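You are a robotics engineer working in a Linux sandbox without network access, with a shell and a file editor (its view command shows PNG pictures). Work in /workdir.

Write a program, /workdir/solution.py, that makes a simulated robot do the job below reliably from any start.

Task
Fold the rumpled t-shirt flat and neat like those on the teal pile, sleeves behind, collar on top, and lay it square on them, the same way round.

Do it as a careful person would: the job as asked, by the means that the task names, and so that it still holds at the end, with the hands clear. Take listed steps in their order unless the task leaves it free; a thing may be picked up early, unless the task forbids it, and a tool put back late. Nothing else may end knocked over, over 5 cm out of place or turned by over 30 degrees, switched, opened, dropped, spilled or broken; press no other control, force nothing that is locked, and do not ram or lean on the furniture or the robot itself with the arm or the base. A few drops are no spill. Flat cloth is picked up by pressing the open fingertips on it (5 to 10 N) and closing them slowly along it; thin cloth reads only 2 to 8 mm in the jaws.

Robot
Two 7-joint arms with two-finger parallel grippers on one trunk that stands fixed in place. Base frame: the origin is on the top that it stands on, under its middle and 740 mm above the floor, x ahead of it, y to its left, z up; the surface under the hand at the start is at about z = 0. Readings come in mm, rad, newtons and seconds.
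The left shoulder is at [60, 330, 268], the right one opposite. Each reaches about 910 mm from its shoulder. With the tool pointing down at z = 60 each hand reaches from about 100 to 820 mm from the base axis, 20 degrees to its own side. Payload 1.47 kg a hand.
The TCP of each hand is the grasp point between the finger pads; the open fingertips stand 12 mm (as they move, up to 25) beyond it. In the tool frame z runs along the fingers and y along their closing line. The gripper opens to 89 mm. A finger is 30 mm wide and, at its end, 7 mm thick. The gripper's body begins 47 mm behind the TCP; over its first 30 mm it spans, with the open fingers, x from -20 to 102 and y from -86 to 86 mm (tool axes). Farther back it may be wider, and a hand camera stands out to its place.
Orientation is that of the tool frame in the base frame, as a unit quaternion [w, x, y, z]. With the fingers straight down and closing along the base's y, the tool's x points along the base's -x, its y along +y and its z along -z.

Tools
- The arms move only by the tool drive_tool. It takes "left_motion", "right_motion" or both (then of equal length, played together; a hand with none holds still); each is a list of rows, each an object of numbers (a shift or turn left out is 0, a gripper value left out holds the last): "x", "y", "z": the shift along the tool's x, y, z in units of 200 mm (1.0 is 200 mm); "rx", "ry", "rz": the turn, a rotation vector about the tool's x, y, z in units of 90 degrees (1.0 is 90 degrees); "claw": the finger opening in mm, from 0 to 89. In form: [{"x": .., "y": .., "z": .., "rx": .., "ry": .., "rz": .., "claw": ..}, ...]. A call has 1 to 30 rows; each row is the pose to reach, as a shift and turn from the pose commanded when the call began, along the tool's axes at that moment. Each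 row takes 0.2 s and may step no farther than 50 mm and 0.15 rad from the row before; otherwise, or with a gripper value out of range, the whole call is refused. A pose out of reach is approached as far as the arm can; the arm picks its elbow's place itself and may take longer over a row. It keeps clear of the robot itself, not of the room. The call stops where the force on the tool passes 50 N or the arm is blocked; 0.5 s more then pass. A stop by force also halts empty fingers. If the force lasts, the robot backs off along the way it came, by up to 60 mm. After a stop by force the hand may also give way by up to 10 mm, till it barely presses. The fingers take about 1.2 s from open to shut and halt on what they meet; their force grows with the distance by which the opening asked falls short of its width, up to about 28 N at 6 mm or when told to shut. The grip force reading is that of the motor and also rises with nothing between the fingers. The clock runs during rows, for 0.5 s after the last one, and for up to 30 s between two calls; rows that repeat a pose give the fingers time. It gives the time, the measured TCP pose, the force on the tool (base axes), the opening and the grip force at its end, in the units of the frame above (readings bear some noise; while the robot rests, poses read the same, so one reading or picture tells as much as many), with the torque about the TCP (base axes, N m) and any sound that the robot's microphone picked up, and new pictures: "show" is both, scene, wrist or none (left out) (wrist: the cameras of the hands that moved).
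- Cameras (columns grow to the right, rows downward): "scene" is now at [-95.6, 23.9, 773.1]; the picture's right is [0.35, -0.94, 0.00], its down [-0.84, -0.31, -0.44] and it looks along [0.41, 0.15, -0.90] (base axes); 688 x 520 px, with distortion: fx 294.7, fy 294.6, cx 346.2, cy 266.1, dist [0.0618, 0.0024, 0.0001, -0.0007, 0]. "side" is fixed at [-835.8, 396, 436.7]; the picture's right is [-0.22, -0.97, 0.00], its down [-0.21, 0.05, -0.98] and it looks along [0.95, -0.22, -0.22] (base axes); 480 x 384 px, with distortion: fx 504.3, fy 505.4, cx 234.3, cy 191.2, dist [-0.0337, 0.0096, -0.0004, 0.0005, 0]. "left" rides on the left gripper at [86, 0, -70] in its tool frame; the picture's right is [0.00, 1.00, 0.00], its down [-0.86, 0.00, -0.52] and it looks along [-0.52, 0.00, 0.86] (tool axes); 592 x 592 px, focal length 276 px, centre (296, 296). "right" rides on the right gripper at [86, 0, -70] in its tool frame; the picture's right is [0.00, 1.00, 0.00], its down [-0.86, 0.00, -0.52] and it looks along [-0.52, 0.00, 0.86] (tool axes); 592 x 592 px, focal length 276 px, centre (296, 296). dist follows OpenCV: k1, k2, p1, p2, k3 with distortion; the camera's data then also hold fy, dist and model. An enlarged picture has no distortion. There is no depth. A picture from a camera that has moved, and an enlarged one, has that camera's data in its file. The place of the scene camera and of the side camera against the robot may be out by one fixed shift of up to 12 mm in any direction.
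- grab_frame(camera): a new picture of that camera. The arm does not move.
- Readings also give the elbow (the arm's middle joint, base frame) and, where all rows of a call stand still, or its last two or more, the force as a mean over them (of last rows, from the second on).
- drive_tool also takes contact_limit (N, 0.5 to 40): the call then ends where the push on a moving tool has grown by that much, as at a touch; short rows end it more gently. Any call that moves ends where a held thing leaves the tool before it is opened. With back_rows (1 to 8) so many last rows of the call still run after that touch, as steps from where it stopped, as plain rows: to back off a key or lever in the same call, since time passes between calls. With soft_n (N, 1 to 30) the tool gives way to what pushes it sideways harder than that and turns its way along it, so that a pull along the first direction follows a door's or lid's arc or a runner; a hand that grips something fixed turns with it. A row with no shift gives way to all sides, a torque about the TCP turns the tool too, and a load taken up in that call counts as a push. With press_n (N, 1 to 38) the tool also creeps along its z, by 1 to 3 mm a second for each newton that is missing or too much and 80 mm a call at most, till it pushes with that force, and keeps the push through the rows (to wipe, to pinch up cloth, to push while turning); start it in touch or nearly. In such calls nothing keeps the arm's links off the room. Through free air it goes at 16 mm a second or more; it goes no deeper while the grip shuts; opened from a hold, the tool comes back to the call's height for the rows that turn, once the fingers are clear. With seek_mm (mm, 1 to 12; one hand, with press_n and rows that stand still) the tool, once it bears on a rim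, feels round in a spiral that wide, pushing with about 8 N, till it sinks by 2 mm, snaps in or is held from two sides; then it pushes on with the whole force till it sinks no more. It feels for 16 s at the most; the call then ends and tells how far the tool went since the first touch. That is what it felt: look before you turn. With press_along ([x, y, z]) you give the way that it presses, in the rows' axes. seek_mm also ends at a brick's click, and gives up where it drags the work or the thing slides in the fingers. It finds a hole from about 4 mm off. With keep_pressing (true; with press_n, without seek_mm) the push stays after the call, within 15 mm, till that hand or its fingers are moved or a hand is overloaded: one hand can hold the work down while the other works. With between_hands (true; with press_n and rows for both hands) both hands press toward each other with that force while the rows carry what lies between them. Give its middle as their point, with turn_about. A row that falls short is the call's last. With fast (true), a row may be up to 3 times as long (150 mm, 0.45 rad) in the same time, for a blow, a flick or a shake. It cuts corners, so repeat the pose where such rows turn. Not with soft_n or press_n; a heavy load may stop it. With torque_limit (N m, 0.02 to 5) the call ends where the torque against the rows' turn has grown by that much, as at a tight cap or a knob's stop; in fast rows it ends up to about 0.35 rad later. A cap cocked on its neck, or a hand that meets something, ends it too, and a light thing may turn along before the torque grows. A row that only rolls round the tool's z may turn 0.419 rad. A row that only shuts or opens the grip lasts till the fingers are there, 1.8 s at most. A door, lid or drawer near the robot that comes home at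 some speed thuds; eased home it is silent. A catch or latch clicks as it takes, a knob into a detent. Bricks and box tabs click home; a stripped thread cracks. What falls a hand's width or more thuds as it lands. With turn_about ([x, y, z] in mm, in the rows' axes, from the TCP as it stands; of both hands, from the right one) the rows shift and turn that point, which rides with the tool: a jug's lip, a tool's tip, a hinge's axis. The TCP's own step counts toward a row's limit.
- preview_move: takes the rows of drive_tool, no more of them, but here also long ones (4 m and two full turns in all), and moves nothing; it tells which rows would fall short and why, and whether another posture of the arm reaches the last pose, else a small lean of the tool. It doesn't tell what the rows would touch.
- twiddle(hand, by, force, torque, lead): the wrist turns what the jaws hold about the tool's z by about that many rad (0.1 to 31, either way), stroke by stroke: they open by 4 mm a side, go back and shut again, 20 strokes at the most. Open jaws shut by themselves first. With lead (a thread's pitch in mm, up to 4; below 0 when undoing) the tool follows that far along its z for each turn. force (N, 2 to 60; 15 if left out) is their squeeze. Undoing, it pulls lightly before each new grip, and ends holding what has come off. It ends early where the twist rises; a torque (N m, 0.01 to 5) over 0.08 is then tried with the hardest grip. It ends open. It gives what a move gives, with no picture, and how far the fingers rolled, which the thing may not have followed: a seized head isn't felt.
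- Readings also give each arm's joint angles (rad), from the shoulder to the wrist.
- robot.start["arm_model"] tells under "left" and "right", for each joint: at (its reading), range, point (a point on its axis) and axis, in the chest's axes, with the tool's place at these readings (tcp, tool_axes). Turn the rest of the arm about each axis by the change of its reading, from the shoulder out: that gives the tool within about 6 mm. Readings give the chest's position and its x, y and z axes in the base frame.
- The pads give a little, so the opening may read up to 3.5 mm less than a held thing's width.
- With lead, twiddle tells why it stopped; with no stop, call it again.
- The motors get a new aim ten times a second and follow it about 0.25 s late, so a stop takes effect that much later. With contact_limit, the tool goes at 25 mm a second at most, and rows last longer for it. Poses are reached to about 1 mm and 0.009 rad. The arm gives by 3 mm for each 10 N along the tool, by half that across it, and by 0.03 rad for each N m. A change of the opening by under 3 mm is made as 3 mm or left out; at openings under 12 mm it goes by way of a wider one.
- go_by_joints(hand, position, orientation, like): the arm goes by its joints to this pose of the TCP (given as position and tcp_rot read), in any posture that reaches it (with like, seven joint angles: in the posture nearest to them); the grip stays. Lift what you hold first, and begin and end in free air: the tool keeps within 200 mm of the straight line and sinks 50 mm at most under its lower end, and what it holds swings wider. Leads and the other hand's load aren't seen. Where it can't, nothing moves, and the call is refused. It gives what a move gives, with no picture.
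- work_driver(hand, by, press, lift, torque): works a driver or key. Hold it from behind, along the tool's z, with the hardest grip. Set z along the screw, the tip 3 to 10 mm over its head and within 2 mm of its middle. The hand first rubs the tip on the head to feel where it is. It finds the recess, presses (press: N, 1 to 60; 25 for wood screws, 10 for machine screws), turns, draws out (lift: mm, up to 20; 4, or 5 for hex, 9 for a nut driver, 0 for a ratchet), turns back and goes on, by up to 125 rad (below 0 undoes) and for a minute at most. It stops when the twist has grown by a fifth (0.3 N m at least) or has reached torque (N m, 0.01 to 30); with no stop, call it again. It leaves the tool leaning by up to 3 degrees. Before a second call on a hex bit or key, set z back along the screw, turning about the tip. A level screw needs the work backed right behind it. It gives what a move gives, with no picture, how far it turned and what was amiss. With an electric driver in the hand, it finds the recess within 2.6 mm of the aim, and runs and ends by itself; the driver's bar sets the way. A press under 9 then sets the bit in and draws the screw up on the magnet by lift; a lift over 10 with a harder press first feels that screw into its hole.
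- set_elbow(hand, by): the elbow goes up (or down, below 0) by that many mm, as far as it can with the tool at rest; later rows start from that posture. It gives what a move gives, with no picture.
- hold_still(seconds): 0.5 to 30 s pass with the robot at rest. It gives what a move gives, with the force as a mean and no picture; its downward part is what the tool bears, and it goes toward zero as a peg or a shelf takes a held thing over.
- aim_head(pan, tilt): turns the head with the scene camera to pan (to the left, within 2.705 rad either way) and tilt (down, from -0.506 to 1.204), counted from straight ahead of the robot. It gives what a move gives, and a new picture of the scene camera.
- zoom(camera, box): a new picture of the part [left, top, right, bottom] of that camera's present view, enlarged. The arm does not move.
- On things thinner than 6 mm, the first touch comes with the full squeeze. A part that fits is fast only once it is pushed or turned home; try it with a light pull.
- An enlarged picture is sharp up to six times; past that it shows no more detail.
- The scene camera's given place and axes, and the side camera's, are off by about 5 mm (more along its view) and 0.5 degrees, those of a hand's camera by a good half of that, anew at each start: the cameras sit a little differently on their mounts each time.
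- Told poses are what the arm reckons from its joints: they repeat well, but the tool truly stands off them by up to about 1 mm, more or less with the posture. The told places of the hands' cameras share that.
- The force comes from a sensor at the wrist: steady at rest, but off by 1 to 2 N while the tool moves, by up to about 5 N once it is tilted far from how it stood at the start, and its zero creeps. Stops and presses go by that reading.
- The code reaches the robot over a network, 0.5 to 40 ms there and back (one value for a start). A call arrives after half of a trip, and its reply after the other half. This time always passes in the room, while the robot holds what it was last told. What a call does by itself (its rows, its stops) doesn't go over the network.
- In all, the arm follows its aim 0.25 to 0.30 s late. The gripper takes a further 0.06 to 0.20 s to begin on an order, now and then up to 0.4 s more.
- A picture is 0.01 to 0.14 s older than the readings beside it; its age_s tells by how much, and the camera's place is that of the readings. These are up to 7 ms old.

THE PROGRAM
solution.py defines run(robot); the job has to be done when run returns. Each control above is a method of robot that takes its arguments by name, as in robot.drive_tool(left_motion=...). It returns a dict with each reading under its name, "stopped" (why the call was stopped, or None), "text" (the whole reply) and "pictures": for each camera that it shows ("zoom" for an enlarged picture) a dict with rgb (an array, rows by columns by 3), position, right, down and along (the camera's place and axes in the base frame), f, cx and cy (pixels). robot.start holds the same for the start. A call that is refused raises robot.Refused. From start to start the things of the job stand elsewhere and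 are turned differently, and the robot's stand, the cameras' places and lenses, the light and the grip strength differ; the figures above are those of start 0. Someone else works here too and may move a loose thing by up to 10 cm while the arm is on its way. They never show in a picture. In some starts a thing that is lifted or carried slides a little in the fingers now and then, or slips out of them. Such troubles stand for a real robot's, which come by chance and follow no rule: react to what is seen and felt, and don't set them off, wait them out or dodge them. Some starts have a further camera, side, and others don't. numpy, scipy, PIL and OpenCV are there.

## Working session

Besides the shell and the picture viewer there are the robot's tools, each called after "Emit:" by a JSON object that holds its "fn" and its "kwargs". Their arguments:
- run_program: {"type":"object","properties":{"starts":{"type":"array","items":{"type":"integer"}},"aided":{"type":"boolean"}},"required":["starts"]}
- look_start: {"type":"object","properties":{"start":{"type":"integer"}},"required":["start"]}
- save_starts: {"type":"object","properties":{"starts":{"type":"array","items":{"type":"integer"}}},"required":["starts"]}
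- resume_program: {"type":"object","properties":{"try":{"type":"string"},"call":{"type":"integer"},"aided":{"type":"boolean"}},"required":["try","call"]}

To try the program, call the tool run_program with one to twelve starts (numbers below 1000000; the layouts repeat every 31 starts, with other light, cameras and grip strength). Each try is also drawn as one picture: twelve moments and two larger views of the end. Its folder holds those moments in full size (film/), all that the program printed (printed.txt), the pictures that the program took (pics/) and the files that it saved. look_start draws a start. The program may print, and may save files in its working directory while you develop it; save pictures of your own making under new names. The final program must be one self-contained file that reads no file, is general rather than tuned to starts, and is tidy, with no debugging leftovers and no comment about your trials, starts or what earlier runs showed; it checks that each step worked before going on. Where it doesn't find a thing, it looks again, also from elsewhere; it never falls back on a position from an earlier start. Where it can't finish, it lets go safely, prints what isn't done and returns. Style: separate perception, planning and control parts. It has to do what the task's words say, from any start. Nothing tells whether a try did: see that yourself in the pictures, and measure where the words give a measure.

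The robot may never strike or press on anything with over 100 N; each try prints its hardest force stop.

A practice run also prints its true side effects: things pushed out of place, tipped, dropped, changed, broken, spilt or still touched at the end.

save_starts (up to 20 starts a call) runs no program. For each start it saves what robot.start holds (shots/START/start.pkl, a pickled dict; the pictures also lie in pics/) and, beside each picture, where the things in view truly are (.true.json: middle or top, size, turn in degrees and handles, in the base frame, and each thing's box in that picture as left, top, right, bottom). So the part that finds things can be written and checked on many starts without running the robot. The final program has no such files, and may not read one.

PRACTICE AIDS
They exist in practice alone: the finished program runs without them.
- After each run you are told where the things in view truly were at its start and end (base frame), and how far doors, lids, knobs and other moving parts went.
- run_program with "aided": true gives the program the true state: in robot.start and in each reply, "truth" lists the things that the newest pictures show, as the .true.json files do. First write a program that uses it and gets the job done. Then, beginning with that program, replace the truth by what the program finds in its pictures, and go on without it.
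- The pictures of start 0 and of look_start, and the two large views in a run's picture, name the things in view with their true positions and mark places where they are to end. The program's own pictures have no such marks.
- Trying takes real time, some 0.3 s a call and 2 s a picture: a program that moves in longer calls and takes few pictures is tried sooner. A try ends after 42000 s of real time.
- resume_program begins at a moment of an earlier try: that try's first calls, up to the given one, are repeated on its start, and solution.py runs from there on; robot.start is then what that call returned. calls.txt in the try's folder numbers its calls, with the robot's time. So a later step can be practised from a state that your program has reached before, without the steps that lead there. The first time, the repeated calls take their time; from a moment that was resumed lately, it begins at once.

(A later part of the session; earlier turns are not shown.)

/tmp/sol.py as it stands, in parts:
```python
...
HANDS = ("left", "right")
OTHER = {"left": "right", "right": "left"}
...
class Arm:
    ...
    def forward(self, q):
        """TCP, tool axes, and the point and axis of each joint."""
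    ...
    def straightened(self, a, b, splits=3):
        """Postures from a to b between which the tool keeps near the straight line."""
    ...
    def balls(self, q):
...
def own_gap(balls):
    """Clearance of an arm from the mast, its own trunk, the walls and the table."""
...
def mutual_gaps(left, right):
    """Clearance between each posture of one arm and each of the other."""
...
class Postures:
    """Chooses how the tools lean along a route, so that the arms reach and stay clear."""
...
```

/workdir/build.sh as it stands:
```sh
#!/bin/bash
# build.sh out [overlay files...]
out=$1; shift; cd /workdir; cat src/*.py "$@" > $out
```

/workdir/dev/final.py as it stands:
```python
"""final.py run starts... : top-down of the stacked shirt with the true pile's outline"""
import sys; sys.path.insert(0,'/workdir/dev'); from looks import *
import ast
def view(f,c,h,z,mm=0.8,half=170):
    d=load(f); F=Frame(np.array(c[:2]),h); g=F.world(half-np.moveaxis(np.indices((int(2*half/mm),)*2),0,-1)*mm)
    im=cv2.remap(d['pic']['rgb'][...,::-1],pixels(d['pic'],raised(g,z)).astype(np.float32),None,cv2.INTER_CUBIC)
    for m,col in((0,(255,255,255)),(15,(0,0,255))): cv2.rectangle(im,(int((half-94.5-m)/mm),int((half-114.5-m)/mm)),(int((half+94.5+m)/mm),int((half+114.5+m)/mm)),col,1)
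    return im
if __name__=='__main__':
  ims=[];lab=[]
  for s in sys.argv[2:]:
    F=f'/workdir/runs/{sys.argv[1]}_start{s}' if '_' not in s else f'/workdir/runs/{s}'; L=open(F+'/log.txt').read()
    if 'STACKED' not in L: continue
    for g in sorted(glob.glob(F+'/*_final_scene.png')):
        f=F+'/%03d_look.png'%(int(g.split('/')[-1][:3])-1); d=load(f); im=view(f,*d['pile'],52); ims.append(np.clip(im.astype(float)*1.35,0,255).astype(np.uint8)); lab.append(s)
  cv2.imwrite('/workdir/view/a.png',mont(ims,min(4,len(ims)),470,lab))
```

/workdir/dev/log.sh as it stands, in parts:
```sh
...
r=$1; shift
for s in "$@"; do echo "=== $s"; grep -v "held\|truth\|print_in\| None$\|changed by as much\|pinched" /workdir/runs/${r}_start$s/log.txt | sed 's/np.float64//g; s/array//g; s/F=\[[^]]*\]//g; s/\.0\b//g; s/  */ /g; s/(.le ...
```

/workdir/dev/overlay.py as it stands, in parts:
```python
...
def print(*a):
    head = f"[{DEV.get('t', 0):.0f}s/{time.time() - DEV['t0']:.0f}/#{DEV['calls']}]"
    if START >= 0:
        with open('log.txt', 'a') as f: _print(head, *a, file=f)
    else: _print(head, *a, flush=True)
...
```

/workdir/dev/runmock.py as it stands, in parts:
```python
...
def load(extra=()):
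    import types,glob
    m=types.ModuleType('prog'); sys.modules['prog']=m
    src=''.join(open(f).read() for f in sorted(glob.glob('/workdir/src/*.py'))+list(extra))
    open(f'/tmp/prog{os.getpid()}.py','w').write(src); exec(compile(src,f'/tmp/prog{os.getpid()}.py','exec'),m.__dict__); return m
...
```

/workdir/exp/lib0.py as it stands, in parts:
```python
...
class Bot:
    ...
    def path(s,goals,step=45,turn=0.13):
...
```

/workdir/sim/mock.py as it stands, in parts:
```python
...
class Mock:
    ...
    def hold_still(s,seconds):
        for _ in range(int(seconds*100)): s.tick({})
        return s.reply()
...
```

```bash
cd /workdir; cat > dev/s34.py <<'EOF'
import sys, pickle, numpy as np
sys.path.insert(0,'/tmp'); import importlib, sol
from sol import *
np.set_printoptions(precision=2, suppress=True, linewidth=160)
for s in range(40):
    st = pickle.load(open(f'/workdir/shots/{s}/start.pkl','rb'))
    print(s, np.array(st['left_joint angles']), np.array(st['right_joint angles']))
st = pickle.load(open(f'/workdir/shots/34/start.pkl','rb'))
P = Postures(st); j = {h: np.array(st[h+'_joint angles']) for h in HANDS}
print(P.rest, P.aside)
for h in HANDS:
  for name, g in (('rest',P.rest),('aside',P.aside)):
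    arm=P.arms[h]
    for way in (arm.straightened(j[h], g[h]), np.linspace(j[h], g[h], 4)):
        trace = np.concatenate([np.linspace(a, b, 8) for a, b in zip(way, way[1:])])
        b=arm.balls(trace); o=P.arms[OTHER[h]].balls(j[OTHER[h]][None])
        print(h,name,'z',arm.forward(trace)[0][:,2].min().round(),'own',own_gap(b).min().round(),'mut',mutual_gaps(b,o).min().round())
EOF
python dev/s34.py
```

```text
0 [-0.82 -0.74  0.45  2.26  0.3   1.57  2.66] [ 0.43  0.28  0.27  1.39 -0.07  1.48 -2.44]
1 [ 1.04 -0.35 -0.37  2.15 -0.13  1.32 -2.42] [ 1.65 -0.73 -0.98  2.02 -0.58  1.58 -2.34]
2 [ 1.07 -0.65 -0.84  2.17 -0.47  1.45 -2.74] [ 0.78 -0.27 -0.12  1.93 -0.03  1.48 -2.48]
3 [ 0.72  0.03  0.1   1.61 -0.01  1.49 -2.32] [-1.07 -0.54  0.54  2.12  0.27  1.5   2.53]
4 [ 1.07 -0.44 -0.4   2.1  -0.17  1.45 -2.42] [ 1.04 -0.48 -0.4   2.15 -0.18  1.44 -2.43]
5 [ 0.57  0.22  0.18  1.46 -0.04  1.46 -2.39] [-1.19 -0.39  0.67  2.25  0.26  1.21  2.49]
6 [ 0.75 -0.11  0.19  1.77  0.02  1.48 -2.21] [-1.1  -0.4   0.53  2.19  0.2   1.3   2.48]
7 [-0.96 -0.29  0.48  1.95  0.13  1.45  2.63] [ 0.76  0.04  0.07  1.71 -0.    1.4  -2.31]
8 [ 0.62  0.21  0.13  1.65 -0.03  1.28 -2.39] [-1.13 -0.49  0.65  2.27  0.3   1.29  2.51]
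9 [ 0.84  0.13  0.06  1.66 -0.01  1.35 -2.24] [-1.1  -0.41  0.49  2.15  0.2   1.37  2.45]
10 [ 0.67  0.28  0.12  1.67 -0.03  1.2  -2.35] [-1.18 -0.39  0.65  2.18  0.24  1.29  2.5 ]
11 [-0.82 -0.55  0.24  2.14  0.12  1.54  2.52] [ 0.79  0.1   0.09  1.74 -0.01  1.31 -2.26]
12 [ 0.84  0.14  0.06  1.66 -0.01  1.35 -2.24] [-1.07 -0.5   0.47  2.08  0.22  1.51  2.48]
13 [-0.69 -0.67  0.26  2.25  0.16  1.55  2.65] [ 0.62  0.21  0.12  1.58 -0.03  1.34 -2.39]
14 [ 0.78  0.35  0.05  1.42 -0.02  1.38 -2.32] [-1.08 -0.53  0.53  2.1   0.26  1.51  2.51]
15 [ 0.57  0.18  0.15  1.54 -0.03  1.42 -2.41] [-0.89 -0.59  0.43  2.23  0.24  1.46  2.59]
16 [ 0.53  0.21  0.22  1.6  -0.04  1.33 -2.38] [-0.99 -0.37  0.36  2.2   0.13  1.29  2.45]
17 [ 0.45  0.18  0.29  1.5  -0.06  1.46 -2.4 ] [-1.12 -0.34  0.67  2.11  0.22  1.31  2.61]
18 [ 0.64  0.24  0.11  1.72 -0.03  1.18 -2.38] [-0.81 -0.74  0.34  2.24  0.23  1.61  2.6 ]
19 [ 0.69 -0.25 -0.24  2.09 -0.06  1.29 -2.67] [ 1.46 -0.33 -0.91  2.15 -0.27  1.2  -2.47]
20 [-1.   -0.37  0.52  1.97  0.18  1.5   2.62] [ 0.75  0.04  0.09  1.72 -0.    1.38 -2.31]
21 [ 0.79  0.1   0.09  1.74 -0.01  1.3  -2.26] [-0.94 -0.88  0.37  2.47  0.28  1.52  2.43]
22 [ 0.45  0.12  0.23  1.75 -0.03  1.28 -2.45] [-1.15 -0.37  0.65  2.12  0.23  1.33  2.55]
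23 [ 0.84  0.14  0.06  1.55 -0.01  1.45 -2.24] [-1.09 -0.53  0.59  2.16  0.29  1.44  2.54]
24 [ 1.08 -0.13 -0.13  1.78 -0.02  1.48 -2.19] [-1.1  -0.4   0.53  2.18  0.2   1.32  2.48]
25 [ 0.42  0.15  0.28  1.71 -0.04  1.29 -2.42] [-1.3  -0.38  0.84  2.18  0.3   1.24  2.54]
26 [-0.84 -0.3   0.4   2.24  0.12  1.18  2.64] [ 0.78  0.08  0.08  1.62 -0.01  1.44 -2.28]
27 [ 0.79  0.12  0.1   1.59 -0.01  1.43 -2.25] [-1.24 -0.33  0.74  2.08  0.23  1.32  2.56]
28 [ 0.85 -0.28 -0.19  2.12 -0.05  1.3  -2.46] [ 1.37 -0.63 -0.82  2.2  -0.45  1.42 -2.41]
29 [ 0.84 -0.1   0.11  1.76  0.01  1.48 -2.19] [-0.82 -0.71  0.34  2.22  0.22  1.61  2.59]
30 [-0.89 -0.64  0.38  2.26  0.22  1.48  2.54] [ 0.65  0.24  0.11  1.64 -0.03  1.26 -2.37]
31 [-0.92 -0.63  0.34  2.2   0.2   1.54  2.49] [ 0.71  0.28  0.07  1.59 -0.02  1.27 -2.35]
32 [ 0.66 -0.38 -0.28  2.22 -0.1   1.28 -2.71] [ 1.1  -0.63 -0.44  2.17 -0.26  1.56 -2.4 ]
33 [ 1.3  -0.52 -0.83  2.11 -0.38  1.41 -2.54] [ 0.52  0.01  0.07  1.93 -0.    1.19 -2.55]
34 [ 0.53  0.18  0.2   1.74 -0.04  1.23 -2.41] [ 1.21 -0.91 -0.68  2.29 -0.53  1.63 -2.43]
35 [ 0.93 -0.53 -0.32  2.2  -0.16  1.45 -2.48] [ 1.2  -0.21 -0.68  2.13 -0.14  1.18 -2.56]
36 [ 0.21  0.3   0.44  1.44 -0.13  1.43 -2.48] [-1.65 -1.    0.77  2.1   0.65  1.82  2.16]
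37 [ 0.74 -0.12  0.19  1.77  0.02  1.48 -2.21] [-0.93 -0.53  0.4   2.11  0.2   1.52  2.55]
38 [-0.79 -0.37  0.32  2.23  0.12  1.26  2.61] [ 0.49  0.15  0.22  1.59 -0.03  1.41 -2.43]
39 [ 0.85  0.34 -0.05  1.51  0.02  1.3  -2.34] [-1.1  -0.4   0.53  2.15  0.2   1.35  2.48]
{'left': array([-0.22, -0.46, -0.  ,  1.96,  0.  ,  1.65, -0.22]), 'right': array([-0.22, -0.46, -0.  ,  1.96,  0.  ,  1.65, -0.22])} {'left': array([-0.79, -0.38, -0.  ,  1.89, -0.  ,  1.63, -0.79]), 'right': array([-0.79, -0.38, -0.  ,  1.89,  0.  ,  1.63, -0.79])}
left rest z 257.0 own 50.0 mut 205.0
left rest z 257.0 own 50.0 mut 205.0
left aside z 257.0 own 39.0 mut 205.0
left aside z 257.0 own 48.0 mut 205.0
right rest z 321.0 own 13.0 mut 205.0
right rest z 321.0 own 13.0 mut 205.0
right aside z 321.0 own 5.0 mut 205.0
right aside z 321.0 own 5.0 mut 205.0
```

```bash
cd /workdir; python dev/final.py 013 32 40 46 60 92 135 137 157; grep -h -A2 STACKED runs/013_start*/log.txt | cut -c1-330; ls runs/013_start46 | head -100; cat runs/013_start46/calls.txt | tail -60 | cut -c1-150
```

```text
[418s/6725/#200] STACKED ['it sticks out over the pile', 'its front is not on top in the middle'] {'name': 'teal t-shirt', 'centre': [303.0, 393.0, 55.0], 'corners': [[196.0, 312.0, 51.0], [400.0, 300.0, 56.0], [410.0, 450.0, 74.0], [185.0, 487.0, 50.0]], 'top_z': 85.0, 'own_corners': [[213.0, 310.0, 40.0], [200.0, 414.0, 43.0],
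[418s/6725/#200]    seen extent [-133. -106.] [109. 109.] prints [array([-48.,   9.])]
[418s/6725/#200]    local corners [[84.0, 90.0], [-120.0, 89.0], [-121.0, -61.0], [106.0, -84.0]] neck [77.  8.] own [[67.0, 91.0], [87.0, -12.0], [-9.0, 16.0], [-5.0, -14.0]]
--
[398s/6781/#193] STACKED ['it sticks out over the pile', 'its front is not on top in the middle'] {'name': 'teal t-shirt', 'centre': [279.0, 414.0, 54.0], 'corners': [[139.0, 467.0, 30.0], [196.0, 281.0, 44.0], [391.0, 346.0, 64.0], [331.0, 543.0, 55.0]], 'top_z': 80.0, 'own_corners': [[184.0, 316.0, 43.0], [156.0, 432.0, 43.0],
[398s/6781/#193]    seen extent [-116. -112.] [113. 109.] prints [array([-48.,  11.])]
[398s/6781/#193]    local corners [[99.0, -95.0], [102.0, 100.0], [-104.0, 98.0], [-107.0, -108.0]] neck [76.  8.] own [[102.0, 63.0], [93.0, -56.0], [-25.0, 0.0], [-10.0, -4.0]]
--
[419s/8189/#200] STACKED ['it sticks out over the pile', 'its front is not on top in the middle'] {'name': 'teal t-shirt', 'centre': [328.0, 340.0, 58.0], 'corners': [[220.0, 421.0, 44.0], [209.0, 257.0, 47.0], [416.0, 248.0, 65.0], [410.0, 421.0, 75.0]], 'top_z': 103.0, 'own_corners': [[250.0, 283.0, 43.0], [234.0, 349.0, 43.0]
[419s/8189/#200]    seen extent [-115.  -90.] [114. 112.] prints [array([-42.,  27.])]
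[419s/8189/#200]    local corners [[92.0, -78.0], [106.0, 86.0], [-101.0, 98.0], [-98.0, -75.0]] neck [74. -5.] own [[65.0, 61.0], [80.0, -6.0], [-49.0, -67.0], [9.0, -3.0]]
--
[375s/6848/#189] STACKED ['it sticks out over the pile'] {'name': 'teal t-shirt', 'centre': [268.0, -241.0, 53.0], 'corners': [[390.0, -327.0, 44.0], [373.0, -137.0, 55.0], [167.0, -148.0, 61.0], [175.0, -342.0, 42.0]], 'top_z': 74.0, 'own_corners': [[357.0, -197.0, 49.0], [321.0, -257.0, 47.0], [307.0, -221.0, 42.0], [266.0, -2
[375s/6848/#189]    seen extent [-127. -116.] [116. 101.] prints [array([-26.,   1.])]
[375s/6848/#189]    local corners [[94.0, -97.0], [86.0, 93.0], [-120.0, 92.0], [-121.0, -102.0]] neck [108.  22.] own [[67.0, 34.0], [28.0, -24.0], [16.0, 12.0], [-26.0, -20.0]]
--
[302s/6636/#169] STACKED ['it sticks out over the pile', 'its front is not on top in the middle'] {'name': 'teal t-shirt', 'centre': [224.0, 84.0, 55.0], 'corners': [[84.0, -2.0, 34.0], [314.0, -11.0, 64.0], [321.0, 179.0, 61.0], [118.0, 171.0, 48.0]], 'top_z': 87.0, 'own_corners': [[86.0, 37.0, 53.0], [141.0, 124.0, 43.0], [228
[302s/6636/#169]    seen extent [-126. -115.] [118. 107.] prints [array([-54.,   0.])]
[302s/6636/#169]    local corners [[114.0, 98.0], [-116.0, 85.0], [-105.0, -105.0], [96.0, -78.0]] neck [75.  4.] own [[115.0, 59.0], [69.0, -33.0], [-23.0, 14.0], [10.0, -6.0]]
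--
[314s/5471/#167] STACKED ['it sticks out over the pile', 'its front is not on top in the middle'] {'name': 'teal t-shirt', 'centre': [239.0, 49.0, 53.0], 'corners': [[90.0, 83.0, 42.0], [168.0, -89.0, 47.0], [366.0, -2.0, 73.0], [276.0, 186.0, 45.0]], 'top_z': 82.0, 'own_corners': [[185.0, -52.0, 43.0], [143.0, 39.0, 43.0], [204
[314s/5471/#167]    seen extent [-113. -116.] [114. 111.] prints [array([-41.,  22.])]
[314s/5471/#167]    local corners [[114.0, -93.0], [117.0, 96.0], [-100.0, 101.0], [-98.0, -107.0]] neck [89. 18.] own [[86.0, 69.0], [85.0, -31.0], [19.0, -27.0], [-11.0, -12.0]]
--
[311s/6551/#171] STACKED [] {'name': 'teal t-shirt', 'centre': [244.0, 140.0, 55.0], 'corners': [[101.0, 201.0, 36.0], [182.0, 29.0, 55.0], [360.0, 73.0, 61.0], [331.0, 220.0, 78.0]], 'top_z': 84.0, 'own_corners': [[193.0, 68.0, 48.0], [132.0, 140.0, 43.0], [211.0, 126.0, 43.0], [241.0, 170.0, 63.0]], 'lies_open': 0.29, 'neck': 
[311s/6551/#171]    seen extent [-113. -107.] [115. 101.] prints [array([-41.,  11.])]
[311s/6551/#171]    local corners [[116.0, -96.0], [78.0, 90.0], [-105.0, 90.0], [-112.0, -60.0]] neck [82. 14.] own [[58.0, 55.0], [100.0, -30.0], [27.0, 3.0], [-13.0, -33.0]]
--
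[355s/6537/#196] STACKED ['it sticks out over the pile'] {'name': 'teal t-shirt', 'centre': [331.0, 407.0, 52.0], 'corners': [[193.0, 446.0, 45.0], [308.0, 257.0, 49.0], [464.0, 383.0, 64.0], [351.0, 547.0, 53.0]], 'top_z': 76.0, 'own_corners': [[285.0, 335.0, 43.0], [213.0, 413.0, 44.0], [334.0, 422.0, 43.0], [296.0, 380.0, 48.
[355s/6537/#196]    seen extent [-114. -119.] [122. 111.] prints [array([-17.,  10.])]
[355s/6537/#196]    local corners [[82.0, -108.0], [90.0, 113.0], [-110.0, 93.0], [-106.0, -106.0]] neck [109.  -9.] own [[66.0, 35.0], [83.0, -69.0], [-23.0, -11.0], [32.0, 4.0]]
001_look.pkl
001_look.png
002_look.pkl
002_look.png
003_look.pkl
003_look.png
004_look.pkl
004_look.png
005_look.pkl
005_look.png
006_look.pkl
006_look.png
007_look.pkl
007_look.png
008_look.pkl
008_look.png
009_hang.pkl
009_hang.png
010_look.pkl
010_look.png
011_look.pkl
011_look.png
012_halve_scene.pkl
012_halve_scene.png
013_halve_scene.pkl
013_halve_scene.png
014_look.pkl
014_look.png
015_look.pkl
015_look.png
016_pinched_left.pkl
016_pinched_left.png
017_pinched_right.pkl
017_pinched_right.png
018_stack_scene.pkl
018_stack_scene.png
019_held.pkl
019_held.png
020_pinched_left.pkl
020_pinched_left.png
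021_stack_scene.pkl
021_stack_scene.png
022_held.pkl
022_held.png
023_stack_scene.pkl
023_stack_scene.png
024_held.pkl
024_held.png
025_stack_scene.pkl
025_stack_scene.png
026_held.pkl
026_held.png
027_stack_scene.pkl
027_stack_scene.png
028_held.pkl
028_held.png
029_stack_scene.pkl
029_stack_scene.png
030_held.pkl
030_held.png
031_stack_scene.pkl
031_stack_scene.png
032_held.pkl
032_held.png
033_look.pkl
033_look.png
034_final_scene.pkl
034_final_scene.png
035_final_left.pkl
035_final_left.png
036_final_right.pkl
036_final_right.png
037_look.pkl
037_look.png
038_look.pkl
038_look.png
039_look.pkl
039_look.png
040_look.pkl
040_look.png
041_look.pkl
041_look.png
042_look.pkl
042_look.png
043_look.pkl
043_look.png
044_look.pkl
044_look.png
045_look.pkl
045_look.png
046_look.pkl
046_look.png
047_look.pkl
047_look.png
048_look.pkl
048_look.png
049_look.pkl
049_look.png
050_look.pkl
050_look.png
308 591.2 s set_elbow
309 592.3 s drive_tool
310 593.2 s set_elbow
311 594.0 s drive_tool
312 594.9 s set_elbow
313 595.6 s drive_tool
314 596.8 s set_elbow
315 598.9 s drive_tool
316 601.6 s drive_tool
317 602.9 s set_elbow
318 606.4 s drive_tool
319 607.9 s drive_tool
320 610.5 s drive_tool
321 615.8 s go_by_joints
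322 617.4 s drive_tool
323 617.4 s grab_frame
324 621.6 s go_by_joints
325 623.7 s go_by_joints
326 625.5 s go_by_joints
327 625.5 s grab_frame
328 625.5 s grab_frame
329 627.5 s drive_tool
330 636.4 s drive_tool
331 640.1 s drive_tool
332 642.8 s drive_tool
333 643.5 s drive_tool
334 645.7 s drive_tool
335 649.5 s drive_tool
336 650.4 s drive_tool
337 652.6 s drive_tool
338 654.3 s drive_tool
339 656.7 s go_by_joints
340 659.3 s go_by_joints
341 661.1 s go_by_joints
342 662.6 s drive_tool
343 662.6 s grab_frame
344 665.1 s go_by_joints
345 667.3 s go_by_joints
346 669.4 s drive_tool
347 673.1 s go_by_joints
348 675.4 s drive_tool
349 675.4 s grab_frame
350 678.5 s go_by_joints
351 680.7 s go_by_joints
352 682.7 s go_by_joints
353 685.0 s go_by_joints
354 685.0 s grab_frame
355 686.9 s drive_tool
356 691.4 s drive_tool
357 694.9 s drive_tool
358 696.1 s set_elbow
359 699.5 s drive_tool
360 701.0 s drive_tool
361 701.9 s set_elbow
362 703.4 s drive_tool
363 704.5 s set_elbow
364 709.3 s drive_tool
365 710.6 s drive_tool
366 712.5 s drive_tool
367 713.6 s set_elbow
```

View /workdir/view/a.png

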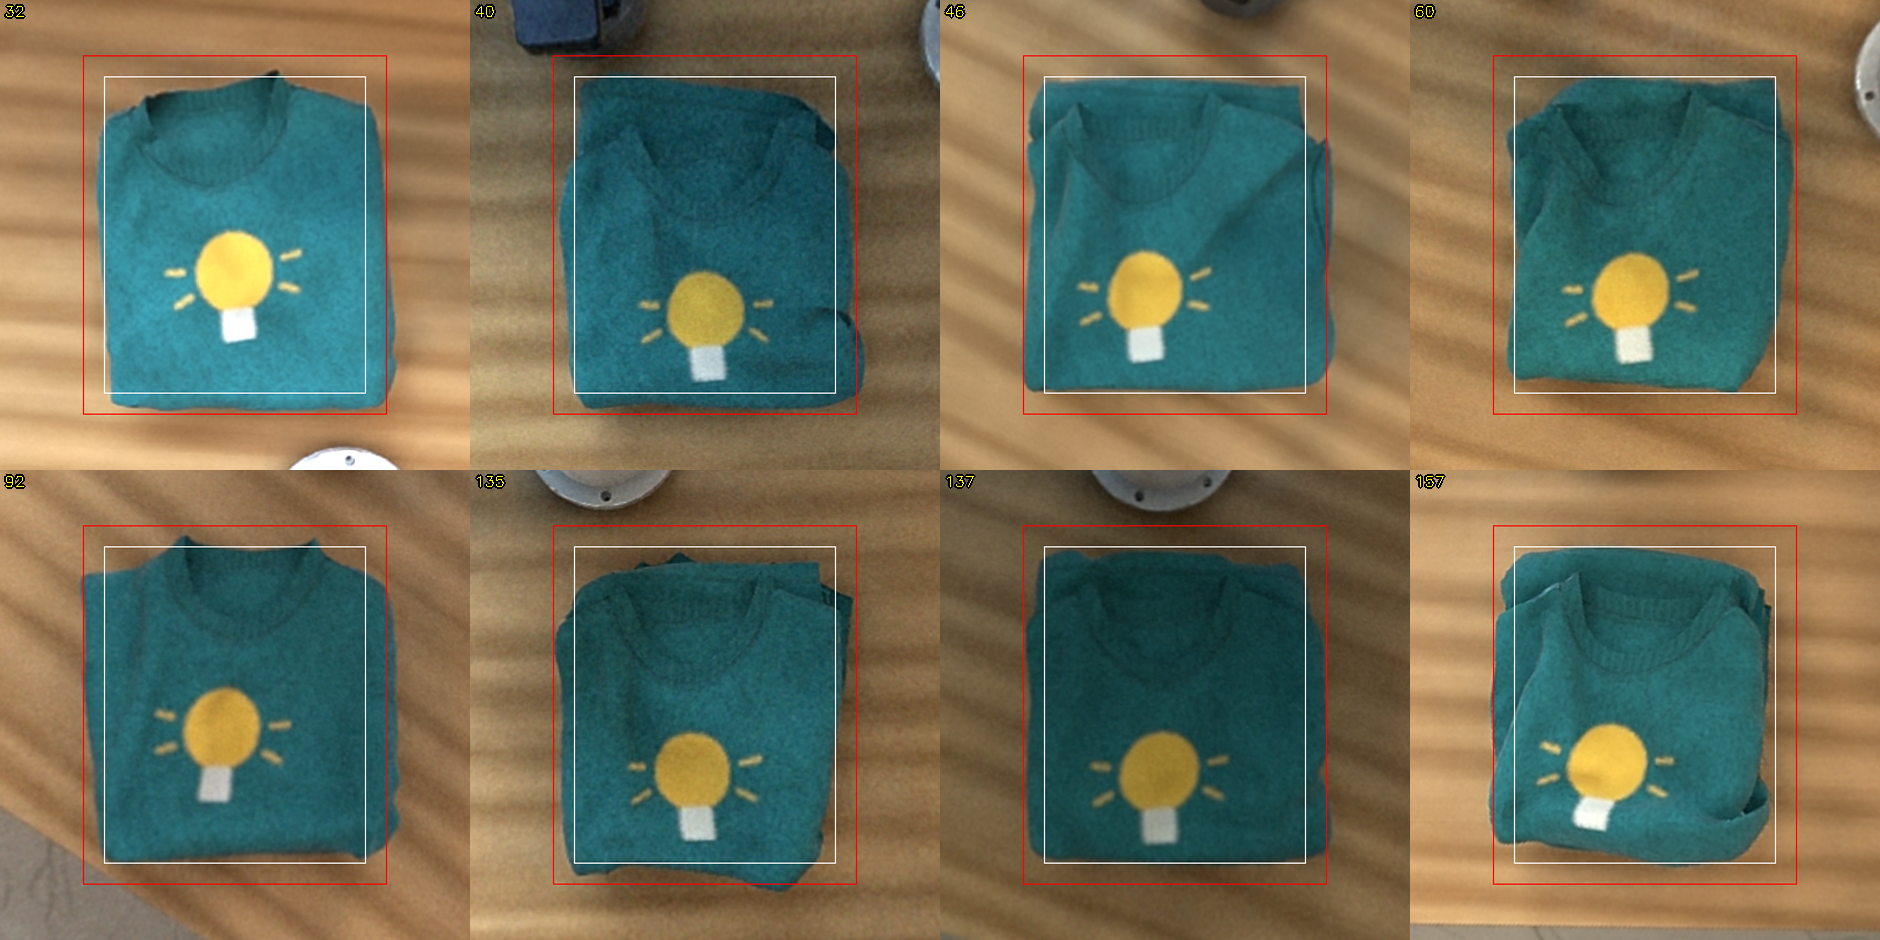

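```bash
cd /workdir; for d in runs/002_start1 runs/004_start7 runs/005_start* runs/006_start7; do echo $d; ls $d | grep -v "png\|pkl" | tr '\n' ' '; echo; tail -n 2 $d/calls.txt; tail -n 3 $d/log.txt 2>/dev/null | cut -c1-100; tail -n 2 $d/printed.txt | cut -c1-100; stat -c '%y' $d/* | sort | sed -n '1p;$p'; done; for d in runs/013_*; do tail -n 1 $d/log.txt | cut -c1-40; done
```

```text
runs/002_start1
pics 
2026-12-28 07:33:00.002910007 +0000
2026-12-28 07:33:00.002910007 +0000
runs/004_start7
calls.txt film pics printed.txt solution.py 
15 15.2 s aim_head
16 15.2 s grab_frame
   truth {'centre': [213.0, 123.0, 26.0], 'corners': [[301.0, 21.0, 7.0], [260.0, 228.0, 8.0], [107.
   truth {'centre': [213.0, 123.0, 26.0], 'corners': [[301.0, 21.0, 7.0], [260.0, 228.0, 8.0], [107.
1970-01-01 00:00:00.000000000 +0000
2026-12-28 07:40:20.102890242 +0000
runs/005_start2
calls.txt film pics printed.txt solution.py 
15 19.9 s hold_still
16 20.0 s grab_frame
head pan, tilt: [0.002, 0.798]
   truth {'centre': [309.0, 63.0, 476.0], 'corners': [[234.0, 35.0, 493.0], [295.0, -15.0, 491.0], [
1970-01-01 00:00:00.000000000 +0000
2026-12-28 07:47:59.250869622 +0000
runs/005_start4
calls.txt film pics printed.txt solution.py 
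15 19.0 s hold_still
16 19.0 s grab_frame
head pan, tilt: [0.0, 0.801]
   truth {'centre': [296.0, -55.0, 462.0], 'corners': [[202.0, -21.0, 440.0], [290.0, -140.0, 455.0]
1970-01-01 00:00:00.000000000 +0000
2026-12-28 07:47:54.002869858 +0000
runs/005_start7
calls.txt film pics printed.txt solution.py 
15 17.5 s hold_still
16 17.5 s grab_frame
head pan, tilt: [-0.002, 0.801]
   truth {'centre': [312.0, 55.0, 464.0], 'corners': [[391.0, 62.0, 498.0], [278.0, 122.0, 471.0], [
1970-01-01 00:00:00.000000000 +0000
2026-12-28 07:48:39.138867831 +0000
runs/006_start7
calls.txt film pics printed.txt solution.py 
18 21.1 s grab_frame
19 21.1 s grab_frame
   truth {'centre': [312.0, 55.0, 464.0], 'corners': [[391.0, 62.0, 498.0], [278.0, 122.0, 471.0], [
   truth {'centre': [312.0, 55.0, 464.0], 'corners': [[391.0, 62.0, 498.0], [278.0, 122.0, 471.0], [
1970-01-01 00:00:00.000000000 +0000
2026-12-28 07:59:55.722837446 +0000
[717s/11464/#341]    slid l: [360. 488. 
[655s/11443/#321] Not done: the shirt is
[688s/11968/#345] Not done: the shirt is
[455s/7363/#243] Not done: the shirt is 
[0s/2/#0] Not done: the shirt is not fol
[641s/11793/#332] Not done: the shirt is
[714s/11198/#369] Not done: the shirt is
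[480s/8408/#219] Not done: the shirt is 
[561s/9663/#267] Not done: the shirt is 
[311s/6554/#174] The shirt lies folded o
[517s/9832/#252] Not done: the shirt is 
[675s/11498/#363] A step went wrong: stotail: cannot open 'runs/002_start1/calls.txt' for reading: No such file or directory
tail: cannot open 'runs/002_start1/printed.txt' for reading: No such file or directory
```

```bash
cd /workdir; cp solution.py old/solution_013.py; cat > solution.py <<'EOF'
import time
def run(robot):
    print('begin', time.time())
    robot.hold_still(seconds=3)
    print('end', time.time())
EOF
```

```text
(no output)
```

Emit:
{"fn": "run_program", "kwargs": {"starts": [1], "aided": true}}

```text
start 1: the program ran to its end; ended at 4 s after 1 calls; force stops 0; side effects: none; picture: runs/014_start1/film.png
truly, at the start (base frame, mm): teal t-shirt middle [169.0, -30.0, 26.0], its own corners (two of the hem, then the upper outer ends) [[183.0, -43.0, 1.0], [172.0, 23.0, 1.0], [165.0, 64.0, 5.0], [204.0, -122.0, 1.0]], the middle of its top edge [210.0, 77.0, 1.0], 24% lying open; folded teal t-shirt middle [290.0, -231.0, 31.0], turned -88.0 degrees; folded teal t-shirt middle [289.0, -239.0, 10.0], turned -91.0 degrees
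truly, at the end (base frame, mm): teal t-shirt middle [169.0, -30.0, 26.0], its own corners (two of the hem, then the upper outer ends) [[183.0, -43.0, 1.0], [172.0, 23.0, 1.0], [165.0, 64.0, 5.0], [204.0, -122.0, 1.0]], the middle of its top edge [210.0, 77.0, 1.0], 24% lying open; folded teal t-shirt middle [290.0, -231.0, 31.0], turned -88.0 degrees; folded teal t-shirt middle [289.0, -239.0, 10.0], turned -91.0 degrees
begin 1798493090.0141966
end 1798493100.2634451
```

Emit:
{"fn": "run_program", "kwargs": {"starts": [2], "aided": true}}

```text
start 2: the program ran to its end; ended at 4 s after 1 calls; force stops 0; side effects: none; picture: runs/015_start2/film.png
truly, at the start (base frame, mm): teal t-shirt middle [298.0, 14.0, 26.0], its own corners (two of the hem, then the upper outer ends) [[284.0, 27.0, 1.0], [293.0, -39.0, 1.0], [299.0, -81.0, 5.0], [266.0, 107.0, 1.0]], the middle of its top edge [253.0, -92.0, 1.0], 24% lying open; folded teal t-shirt middle [318.0, 348.0, 31.0], turned 90.0 degrees; folded teal t-shirt middle [319.0, 357.0, 10.0], turned 88.0 degrees
truly, at the end (base frame, mm): teal t-shirt middle [298.0, 14.0, 26.0], its own corners (two of the hem, then the upper outer ends) [[284.0, 27.0, 1.0], [293.0, -39.0, 1.0], [299.0, -81.0, 5.0], [266.0, 107.0, 1.0]], the middle of its top edge [253.0, -92.0, 1.0], 24% lying open; folded teal t-shirt middle [318.0, 348.0, 31.0], turned 90.0 degrees; folded teal t-shirt middle [319.0, 357.0, 10.0], turned 88.0 degrees
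begin 1798493144.0267336
end 1798493153.6550303
```

```bash
cd /workdir; ls runs | tail -3; cat runs/014*/printed.txt runs/015*/printed.txt
```

```text
013_start92
014_start1
015_start2
begin 1798493090.0141966
end 1798493100.2634451
begin 1798493144.0267336
end 1798493153.6550303
```

```bash
cd /workdir; ./build.sh solution.py; python -m py_compile solution.py && wc -l solution.py; for s in 32 40 46 60 92 135 137 157; do echo "== $s"; grep "ERRAND\|PACK\|fold_line\|print_in\|body" runs/013_start$s/log.txt | sed 's/np.float64//g; s/\.0\b//g; s/  */ /g; s/(.left., .right.)//; s/\[[0-9]*s\/[0-9]*\/#[0-9]*\]//' | awk '/ERRAND stack/{print; exit} {print}' | tail -n 9 | cut -c1-200; done
```

```text
1483 solution.py
== 32
 fold_line None
 ERRAND lay 1  pinch [499. 105. 0.] 91 250 landing [547. 168. 417.] [178. 69. 25.] 105 {'left': 1, 'right': 1}
 body ([355, 132], 200)
 print_in [143, 6]
 fold_line ([293, 106], 200)
 ERRAND halve 1  pinch [293. 106. 0.] 110 245 landing [274. -9. 265.] [380. 175. 12.] 150 {'left': 1, 'right': 1}
 print_in [88, 5]
 PACK ([333, 87], 238) length 238 print 88 covers True ('neck', [107, 12], 'own', [[61, 146], [37, -153], [5, -183], [-22, 189]])
 ERRAND stack 0  pinch [425. 62. 0.] 58 134 landing [ 261. -153. 422.] [ 261. -151. 56.] 183 {'left': 1, 'right': 1}
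== 40
 body None
 ERRAND lay -1  pinch [ 274. -149. 0.] 162 256 landing [ 535. -245. 432.] [ 178. -245. 25.] 90 {'left': 1, 'right': 1}
 body ([279, -257], -3)
 print_in [161, 2]
 fold_line ([364, -260], -3)
 ERRAND halve -1  pinch [ 364. -260. 0.] 87 245 landing [ 386. -283. 265.] [ 280. -100. 12.] 30 {'left': 0, 'right': 0}
 print_in [73, 1]
 PACK ([331, -178], -60) length 230 print 73 covers True ('neck', [78, -0], 'own', [[104, 142], [89, -142], [-29, -188], [-4, 181]])
 ERRAND stack 0  pinch [ 397. -108. 0.] 120 134 landing [226. 0. 422.] [225. -2. 56.] -5 {'left': 0, 'right': 0}
== 46
 ERRAND spread 0  pinch [ 313. -325. 0.] 72 407 landing [ 520. -363. 320.] [ 235. -363. 25.] 90 {'left': 0, 'right': 0}
 ERRAND lay -1  pinch [ 313. -199. 0.] 157 218 landing [ 535. -324. 432.] [ 178. -324. 25.] 90 {'left': 1, 'right': 1}
 body ([268, -318], -3)
 print_in [151, 7]
 fold_line ([343, -318], -3)
 ERRAND halve -1  pinch [ 343. -318. 0.] 87 245 landing [ 442. -285. 265.] [ 230. -285. 12.] 90 {'left': 0, 'right': 0}
 print_in [77, -2]
 PACK ([316, -286], -1) length 218 print 77 covers True ('neck', [88, 2], 'own', [[64, 143], [80, -141], [-5, -174], [-25, 180]])
 ERRAND stack 0  pinch [ 290. -193. 0.] 179 134 landing [292. -16. 422.] [293. -17. 56.] 25 {'left': 1, 'right': 1}
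== 60
 ERRAND spread 0  pinch [ 311. -329. 0.] 92 392 landing [ 539. -265. 320.] [ 254. -265. 25.] 90 {'left': 1, 'right': 1}
 ERRAND lay -1  pinch [ 343. -100. 0.] 147 229 landing [ 535. -206. 432.] [ 178. -206. 25.] 90 {'left': 1, 'right': 1}
 body ([261, -213], 0)
 print_in [157, 10]
 fold_line ([342, -208], 0)
 ERRAND halve -1  pinch [ 342. -208. 0.] 90 245 landing [ 386. -225. 265.] [280. -41. 12.] 30 {'left': 0, 'right': 0}
 print_in [70, -1]
 PACK ([328, -155], -60) length 213 print 70 covers True ('neck', [78, -1], 'own', [[57, 123], [78, -149], [44, -167], [-42, 160]])
 ERRAND stack 0  pinch [394. -86. 0.] 120 134 landing [282. 62. 422.] [282. 60. 56.] 14 {'left': 0, 'right': 0}
== 92
 body None
 ERRAND lay 1  pinch [ 260. -133. 0.] 13 249 landing [520. 10. 417.] [178. 10. 25.] 90 {'left': 0, 'right': 0}
 body ([377, 15], 174)
 print_in [134, -20]
 fold_line ([320, 32], 174)
 ERRAND halve 1  pinch [320. 32. 0.] 84 245 landing [218. 10. 265.] [430. 10. 12.] 90 {'left': 1, 'right': 1}
 print_in [91, -25]
 PACK ([334, 11], 181) length 229 print 91 covers True ('neck', [105, -26], 'own', [[53, 171], [85, -122], [-55, -174], [28, 176]])
 ERRAND stack 0  pinch [363. -81. 0.] 1 134 landing [388. 347. 422.] [390. 345. 56.] 33 {'left': 0, 'right': 1}
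== 135
 print_in [165, -0]
 fold_line ([364, -9], -7)
 ERRAND halve -1  pinch [364. -9. 0.] 83 245 landing [409. 89. 265.] [259. -61. 12.] 135 {'left': 1, 'right': 1}
 print_in [77, -12]
 PACK ([316, 2], 43) length 221 print 77 covers True ('neck', [91, 3], 'own', [[90, 143], [96, -140], [41, -222], [-22, 176]])
 ERRAND halve 1  pinch [246. -64. 0.] -47 245 landing [218. 10. 265.] [430. 10. 12.] 90 {'left': 0, 'right': 0}
 print_in [71, 7]
 PACK ([343, 3], 181) length 228 print 71 covers True ('neck', [78, -1], 'own', [[99, 147], [101, -155], [3, -229], [-18, 161]])
 ERRAND stack 0  pinch [372. -89. 0.] 1 134 landing [308. 313. 422.] [307. 311. 56.] -4 {'left': 0, 'right': 1}
== 137
 print_in [146, -11]
 fold_line ([360, -3], 3)
 ERRAND halve -1  pinch [360. -3. 0.] 93 245 landing [409. 89. 265.] [259. -61. 12.] 135 {'left': 1, 'right': 1}
 print_in [78, -21]
 PACK ([326, -1], 45) length 223 print 78 covers True ('neck', [85, -2], 'own', [[90, 161], [87, -114], [-32, -181], [-8, 209]])
 ERRAND halve 1  pinch [257. -69. 0.] -45 245 landing [218. 10. 265.] [430. 10. 12.] 90 {'left': 0, 'right': 0}
 print_in [69, 1]
 PACK ([344, 3], 181) length 230 print 69 covers True ('neck', [76, -5], 'own', [[100, 154], [93, -125], [-36, -189], [-17, 200]])
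 ERRAND stack 0  pinch [372. -88. 0.] 1 134 landing [313. 338. 422.] [314. 336. 56.] 18 {'left': 0, 'right': 0}
== 157
 body None
 ERRAND lay -1  pinch [481. 24. 0.] 94 245 landing [535. 10. 432.] [178. 10. 25.] 90 {'left': 1, 'right': 1}
 body ([278, 6], 4)
 print_in [163, 4]
 fold_line ([364, 13], 4)
 ERRAND halve -1  pinch [364. 13. 0.] 94 245 landing [409. -89. 265.] [259. 61. 12.] 45 {'left': 0, 'right': 0}
 print_in [71, 8]
 PACK ([323, 3], -45) length 221 print 71 covers True ('neck', [79, -22], 'own', [[99, 152], [77, -135], [17, -165], [13, 133]])
 ERRAND stack 0  pinch [370. 87. 0.] 135 134 landing [342. 263. 422.] [342. 261. 56.] 1 {'left': 0, 'right': 0}
```

```bash
cd /workdir; cat > dev/rolls.py <<'EOF'
import sys,re,numpy as np
run=sys.argv[1]
for s in sys.argv[2:]:
    L=open(f'/workdir/runs/{run}_start{s}/log.txt').read().split('\n')
    on=False
    for l in L:
        if 'ERRAND' in l:
            on='stack' in l
            if on:
                nums=re.findall(r'\] (-?\d+) ',l); h0=float(re.findall(r'\] (-?\d+) 134',l)[0]); h1=float(re.findall(r'\] (-?\d+) \{',l)[0]); k=0; print('==',s,l[l.index('pinch'):])
        if on and ('held' in l or 'pinched' in l):
            zs=[np.array(z.split(),float) for z in re.findall(r'z=\[([^\]]*)\]',l)]; os_=re.findall(r'o=([\d.]+)',l)
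            ts=[np.array(z.split(),float) for z in re.findall(r'[lr]: \[([^\]]*)\]',l)]
            h=np.arctan2(*(ts[0]-ts[1])[1::-1]); a=np.array([np.cos(h),np.sin(h),0]); b=np.array([-a[1],a[0],0])
            print('  ',l.split()[1][:4],'z',ts[0][2],' '.join(f"roll {np.degrees(np.arctan2(z@b,-z[2])):4.0f} pitch {np.degrees(np.arcsin(-z@a)):4.0f} o {o} |" for z,o in zip(zs,os_)))
        if 'STACKED' in l: on=False
EOF
python dev/rolls.py 013 32 40 46 60 92 135 137 157
```

```text
== 32 pinch [425.  62.   0.] 58 134 landing [ 261. -153.  422.] [ 261. -151.   56.] 183 {'left': 1, 'right': 1}
   pinc z 9.0 roll   -0 pitch   24 o 5.5 | roll    0 pitch  -12 o 6.7 |
   held z 423.0 roll   15 pitch   12 o 4.4 | roll   -0 pitch  -24 o 5.9 |
   held z 423.0 roll   15 pitch   12 o 4.4 | roll   -0 pitch  -24 o 5.9 |
   held z 397.0 roll   15 pitch   12 o 4.4 | roll    0 pitch  -24 o 5.9 |
   held z 226.0 roll   30 pitch    0 o 4.4 | roll   15 pitch  -24 o 5.9 |
   held z 148.0 roll   15 pitch   -0 o 4.4 | roll   30 pitch  -24 o 5.9 |
   held z 56.0 roll   15 pitch   11 o 4.4 | roll   45 pitch  -12 o 5.2 |
== 40 pinch [ 397. -108.    0.] 120 134 landing [226.   0. 422.] [225.  -2.  56.] -5 {'left': 0, 'right': 0}
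   pinc z 7.0 roll    0 pitch   13 o 6.8 | roll   -0 pitch  -24 o 6.1 |
   held z 422.0 roll   15 pitch   24 o 5.1 | roll   -0 pitch  -12 o 4.8 |
   held z 422.0 roll   16 pitch   24 o 5.1 | roll   -0 pitch  -12 o 4.8 |
   held z 398.0 roll   15 pitch   24 o 5.1 | roll   -0 pitch  -12 o 4.8 |
   held z 224.0 roll   30 pitch   24 o 5.1 | roll   15 pitch  -12 o 4.8 |
   held z 146.0 roll   30 pitch   12 o 5.1 | roll    1 pitch  -12 o 4.8 |
   held z 56.0 roll   45 pitch   12 o 5.1 | roll   15 pitch  -12 o 4.8 |
== 46 pinch [ 290. -193.    0.] 179 134 landing [292. -16. 422.] [293. -17.  56.] 25 {'left': 1, 'right': 1}
   pinc z 5.0 roll    0 pitch   12 o 4.4 | roll   -1 pitch  -24 o 6.5 |
   held z 4.0 roll    1 pitch   12 o 6.8 | roll   -2 pitch  -24 o 6.5 |
   pinc z 4.0 roll    1 pitch   12 o 6.8 | roll   -2 pitch  -24 o 6.5 |
   held z 422.0 roll  -15 pitch   12 o 6.5 | roll   60 pitch   11 o 5.3 |
   held z 422.0 roll  -15 pitch   12 o 6.5 | roll   60 pitch   11 o 5.3 |
   held z 397.0 roll  -15 pitch   12 o 6.5 | roll   60 pitch   12 o 5.3 |
   held z 225.0 roll   15 pitch   24 o 6.0 | roll   60 pitch   -0 o 5.3 |
   held z 146.0 roll    1 pitch   24 o 6.0 | roll   45 pitch    0 o 5.3 |
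   held z 57.0 roll   15 pitch   24 o 6.5 | roll   45 pitch    0 o 5.3 |
== 60 pinch [394. -86.   0.] 120 134 landing [282.  62. 422.] [282.  60.  56.] 14 {'left': 0, 'right': 0}
   pinc z 5.0 roll    0 pitch   12 o 6.5 | roll   -2 pitch  -24 o 6.8 |
   held z 423.0 roll  -15 pitch   12 o 5.2 | roll   30 pitch  -12 o 6.0 |
   held z 423.0 roll  -15 pitch   12 o 5.2 | roll   30 pitch  -12 o 6.0 |
   held z 397.0 roll  -15 pitch   12 o 5.2 | roll   30 pitch  -12 o 6.0 |
   held z 226.0 roll   16 pitch   24 o 5.2 | roll   30 pitch   -0 o 6.0 |
   held z 146.0 roll   30 pitch   12 o 5.2 | roll    0 pitch  -12 o 5.5 |
   held z 55.0 roll   45 pitch   12 o 5.2 | roll   15 pitch  -12 o 5.5 |
== 92 pinch [363. -81.   0.] 1 134 landing [388. 347. 422.] [390. 345.  56.] 33 {'left': 0, 'right': 1}
   pinc z 6.0 roll   -1 pitch   12 o 6.5 | roll    1 pitch  -12 o 4.3 |
   held z 6.0 roll   -1 pitch   12 o 6.5 | roll    1 pitch  -12 o 6.5 |
   pinc z 6.0 roll   -1 pitch   12 o 6.5 | roll    1 pitch  -12 o 6.5 |
   held z 421.0 roll    1 pitch    0 o 5.9 | roll   30 pitch  -11 o 5.9 |
   held z 422.0 roll    0 pitch    0 o 5.9 | roll   30 pitch  -12 o 5.9 |
   held z 396.0 roll    0 pitch    0 o 5.9 | roll   30 pitch  -12 o 5.9 |
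   held z 225.0 roll   15 pitch    0 o 5.6 | roll   45 pitch    0 o 5.9 |
   held z 146.0 roll   15 pitch   12 o 5.6 | roll   30 pitch  -11 o 5.9 |
   held z 56.0 roll   15 pitch   12 o 5.9 | roll   15 pitch  -12 o 5.9 |
== 135 pinch [372. -89.   0.] 1 134 landing [308. 313. 422.] [307. 311.  56.] -4 {'left': 0, 'right': 1}
   pinc z 7.0 roll   -1 pitch   12 o 6.0 | roll    1 pitch  -12 o 6.9 |
   held z 421.0 roll  -15 pitch   12 o 5.3 | roll   29 pitch    0 o 6.4 |
   held z 423.0 roll  -16 pitch   12 o 5.3 | roll   30 pitch    1 o 6.4 |
   held z 397.0 roll  -15 pitch   12 o 5.3 | roll   30 pitch   -0 o 6.4 |
   held z 226.0 roll  -15 pitch   12 o 5.3 | roll   45 pitch   12 o 6.0 |
   held z 145.0 roll  -15 pitch   24 o 5.3 | roll   30 pitch   23 o 6.0 |
   held z 57.0 roll   15 pitch   24 o 5.3 | roll   30 pitch   12 o 6.4 |
== 137 pinch [372. -88.   0.] 1 134 landing [313. 338. 422.] [314. 336.  56.] 18 {'left': 0, 'right': 0}
   pinc z 6.0 roll   -1 pitch   12 o 5.9 | roll    2 pitch  -24 o 5.9 |
   held z 419.0 roll  -29 pitch   12 o 5.9 | roll   15 pitch  -11 o 5.0 |
   held z 422.0 roll  -30 pitch   12 o 5.9 | roll   15 pitch  -12 o 5.0 |
   held z 397.0 roll  -15 pitch   12 o 5.6 | roll   30 pitch  -11 o 5.0 |
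   held z 225.0 roll  -15 pitch   12 o 5.6 | roll   45 pitch   -0 o 5.0 |
   held z 146.0 roll   -0 pitch   24 o 5.6 | roll   45 pitch    0 o 5.0 |
   held z 57.0 roll   15 pitch   24 o 5.6 | roll   45 pitch    0 o 5.0 |
== 157 pinch [370.  87.   0.] 135 134 landing [342. 263. 422.] [342. 261.  56.] 1 {'left': 0, 'right': 0}
   pinc z 3.0 roll   -0 pitch   12 o 4.5 | roll    0 pitch  -24 o 5.1 |
   held z 3.0 roll    0 pitch   12 o 4.8 | roll    0 pitch  -24 o 5.1 |
   pinc z 3.0 roll   -0 pitch   12 o 4.8 | roll    0 pitch  -24 o 5.1 |
   held z 4.0 roll    0 pitch   12 o 6.1 | roll    0 pitch  -24 o 5.1 |
   pinc z 4.0 roll    0 pitch   12 o 6.1 | roll    0 pitch  -24 o 5.1 |
   held z 418.0 roll  -15 pitch   12 o 4.8 | roll   30 pitch  -12 o 4.8 |
   held z 422.0 roll  -15 pitch   12 o 4.8 | roll   30 pitch  -12 o 4.8 |
   held z 398.0 roll  -15 pitch   12 o 4.8 | roll   30 pitch  -12 o 4.8 |
   held z 225.0 roll    0 pitch   12 o 4.8 | roll   30 pitch  -12 o 4.8 |
   held z 146.0 roll   15 pitch   24 o 4.8 | roll   15 pitch  -12 o 4.5 |
   held z 56.0 roll   45 pitch   11 o 4.5 | roll   15 pitch  -12 o 4.8 |
```

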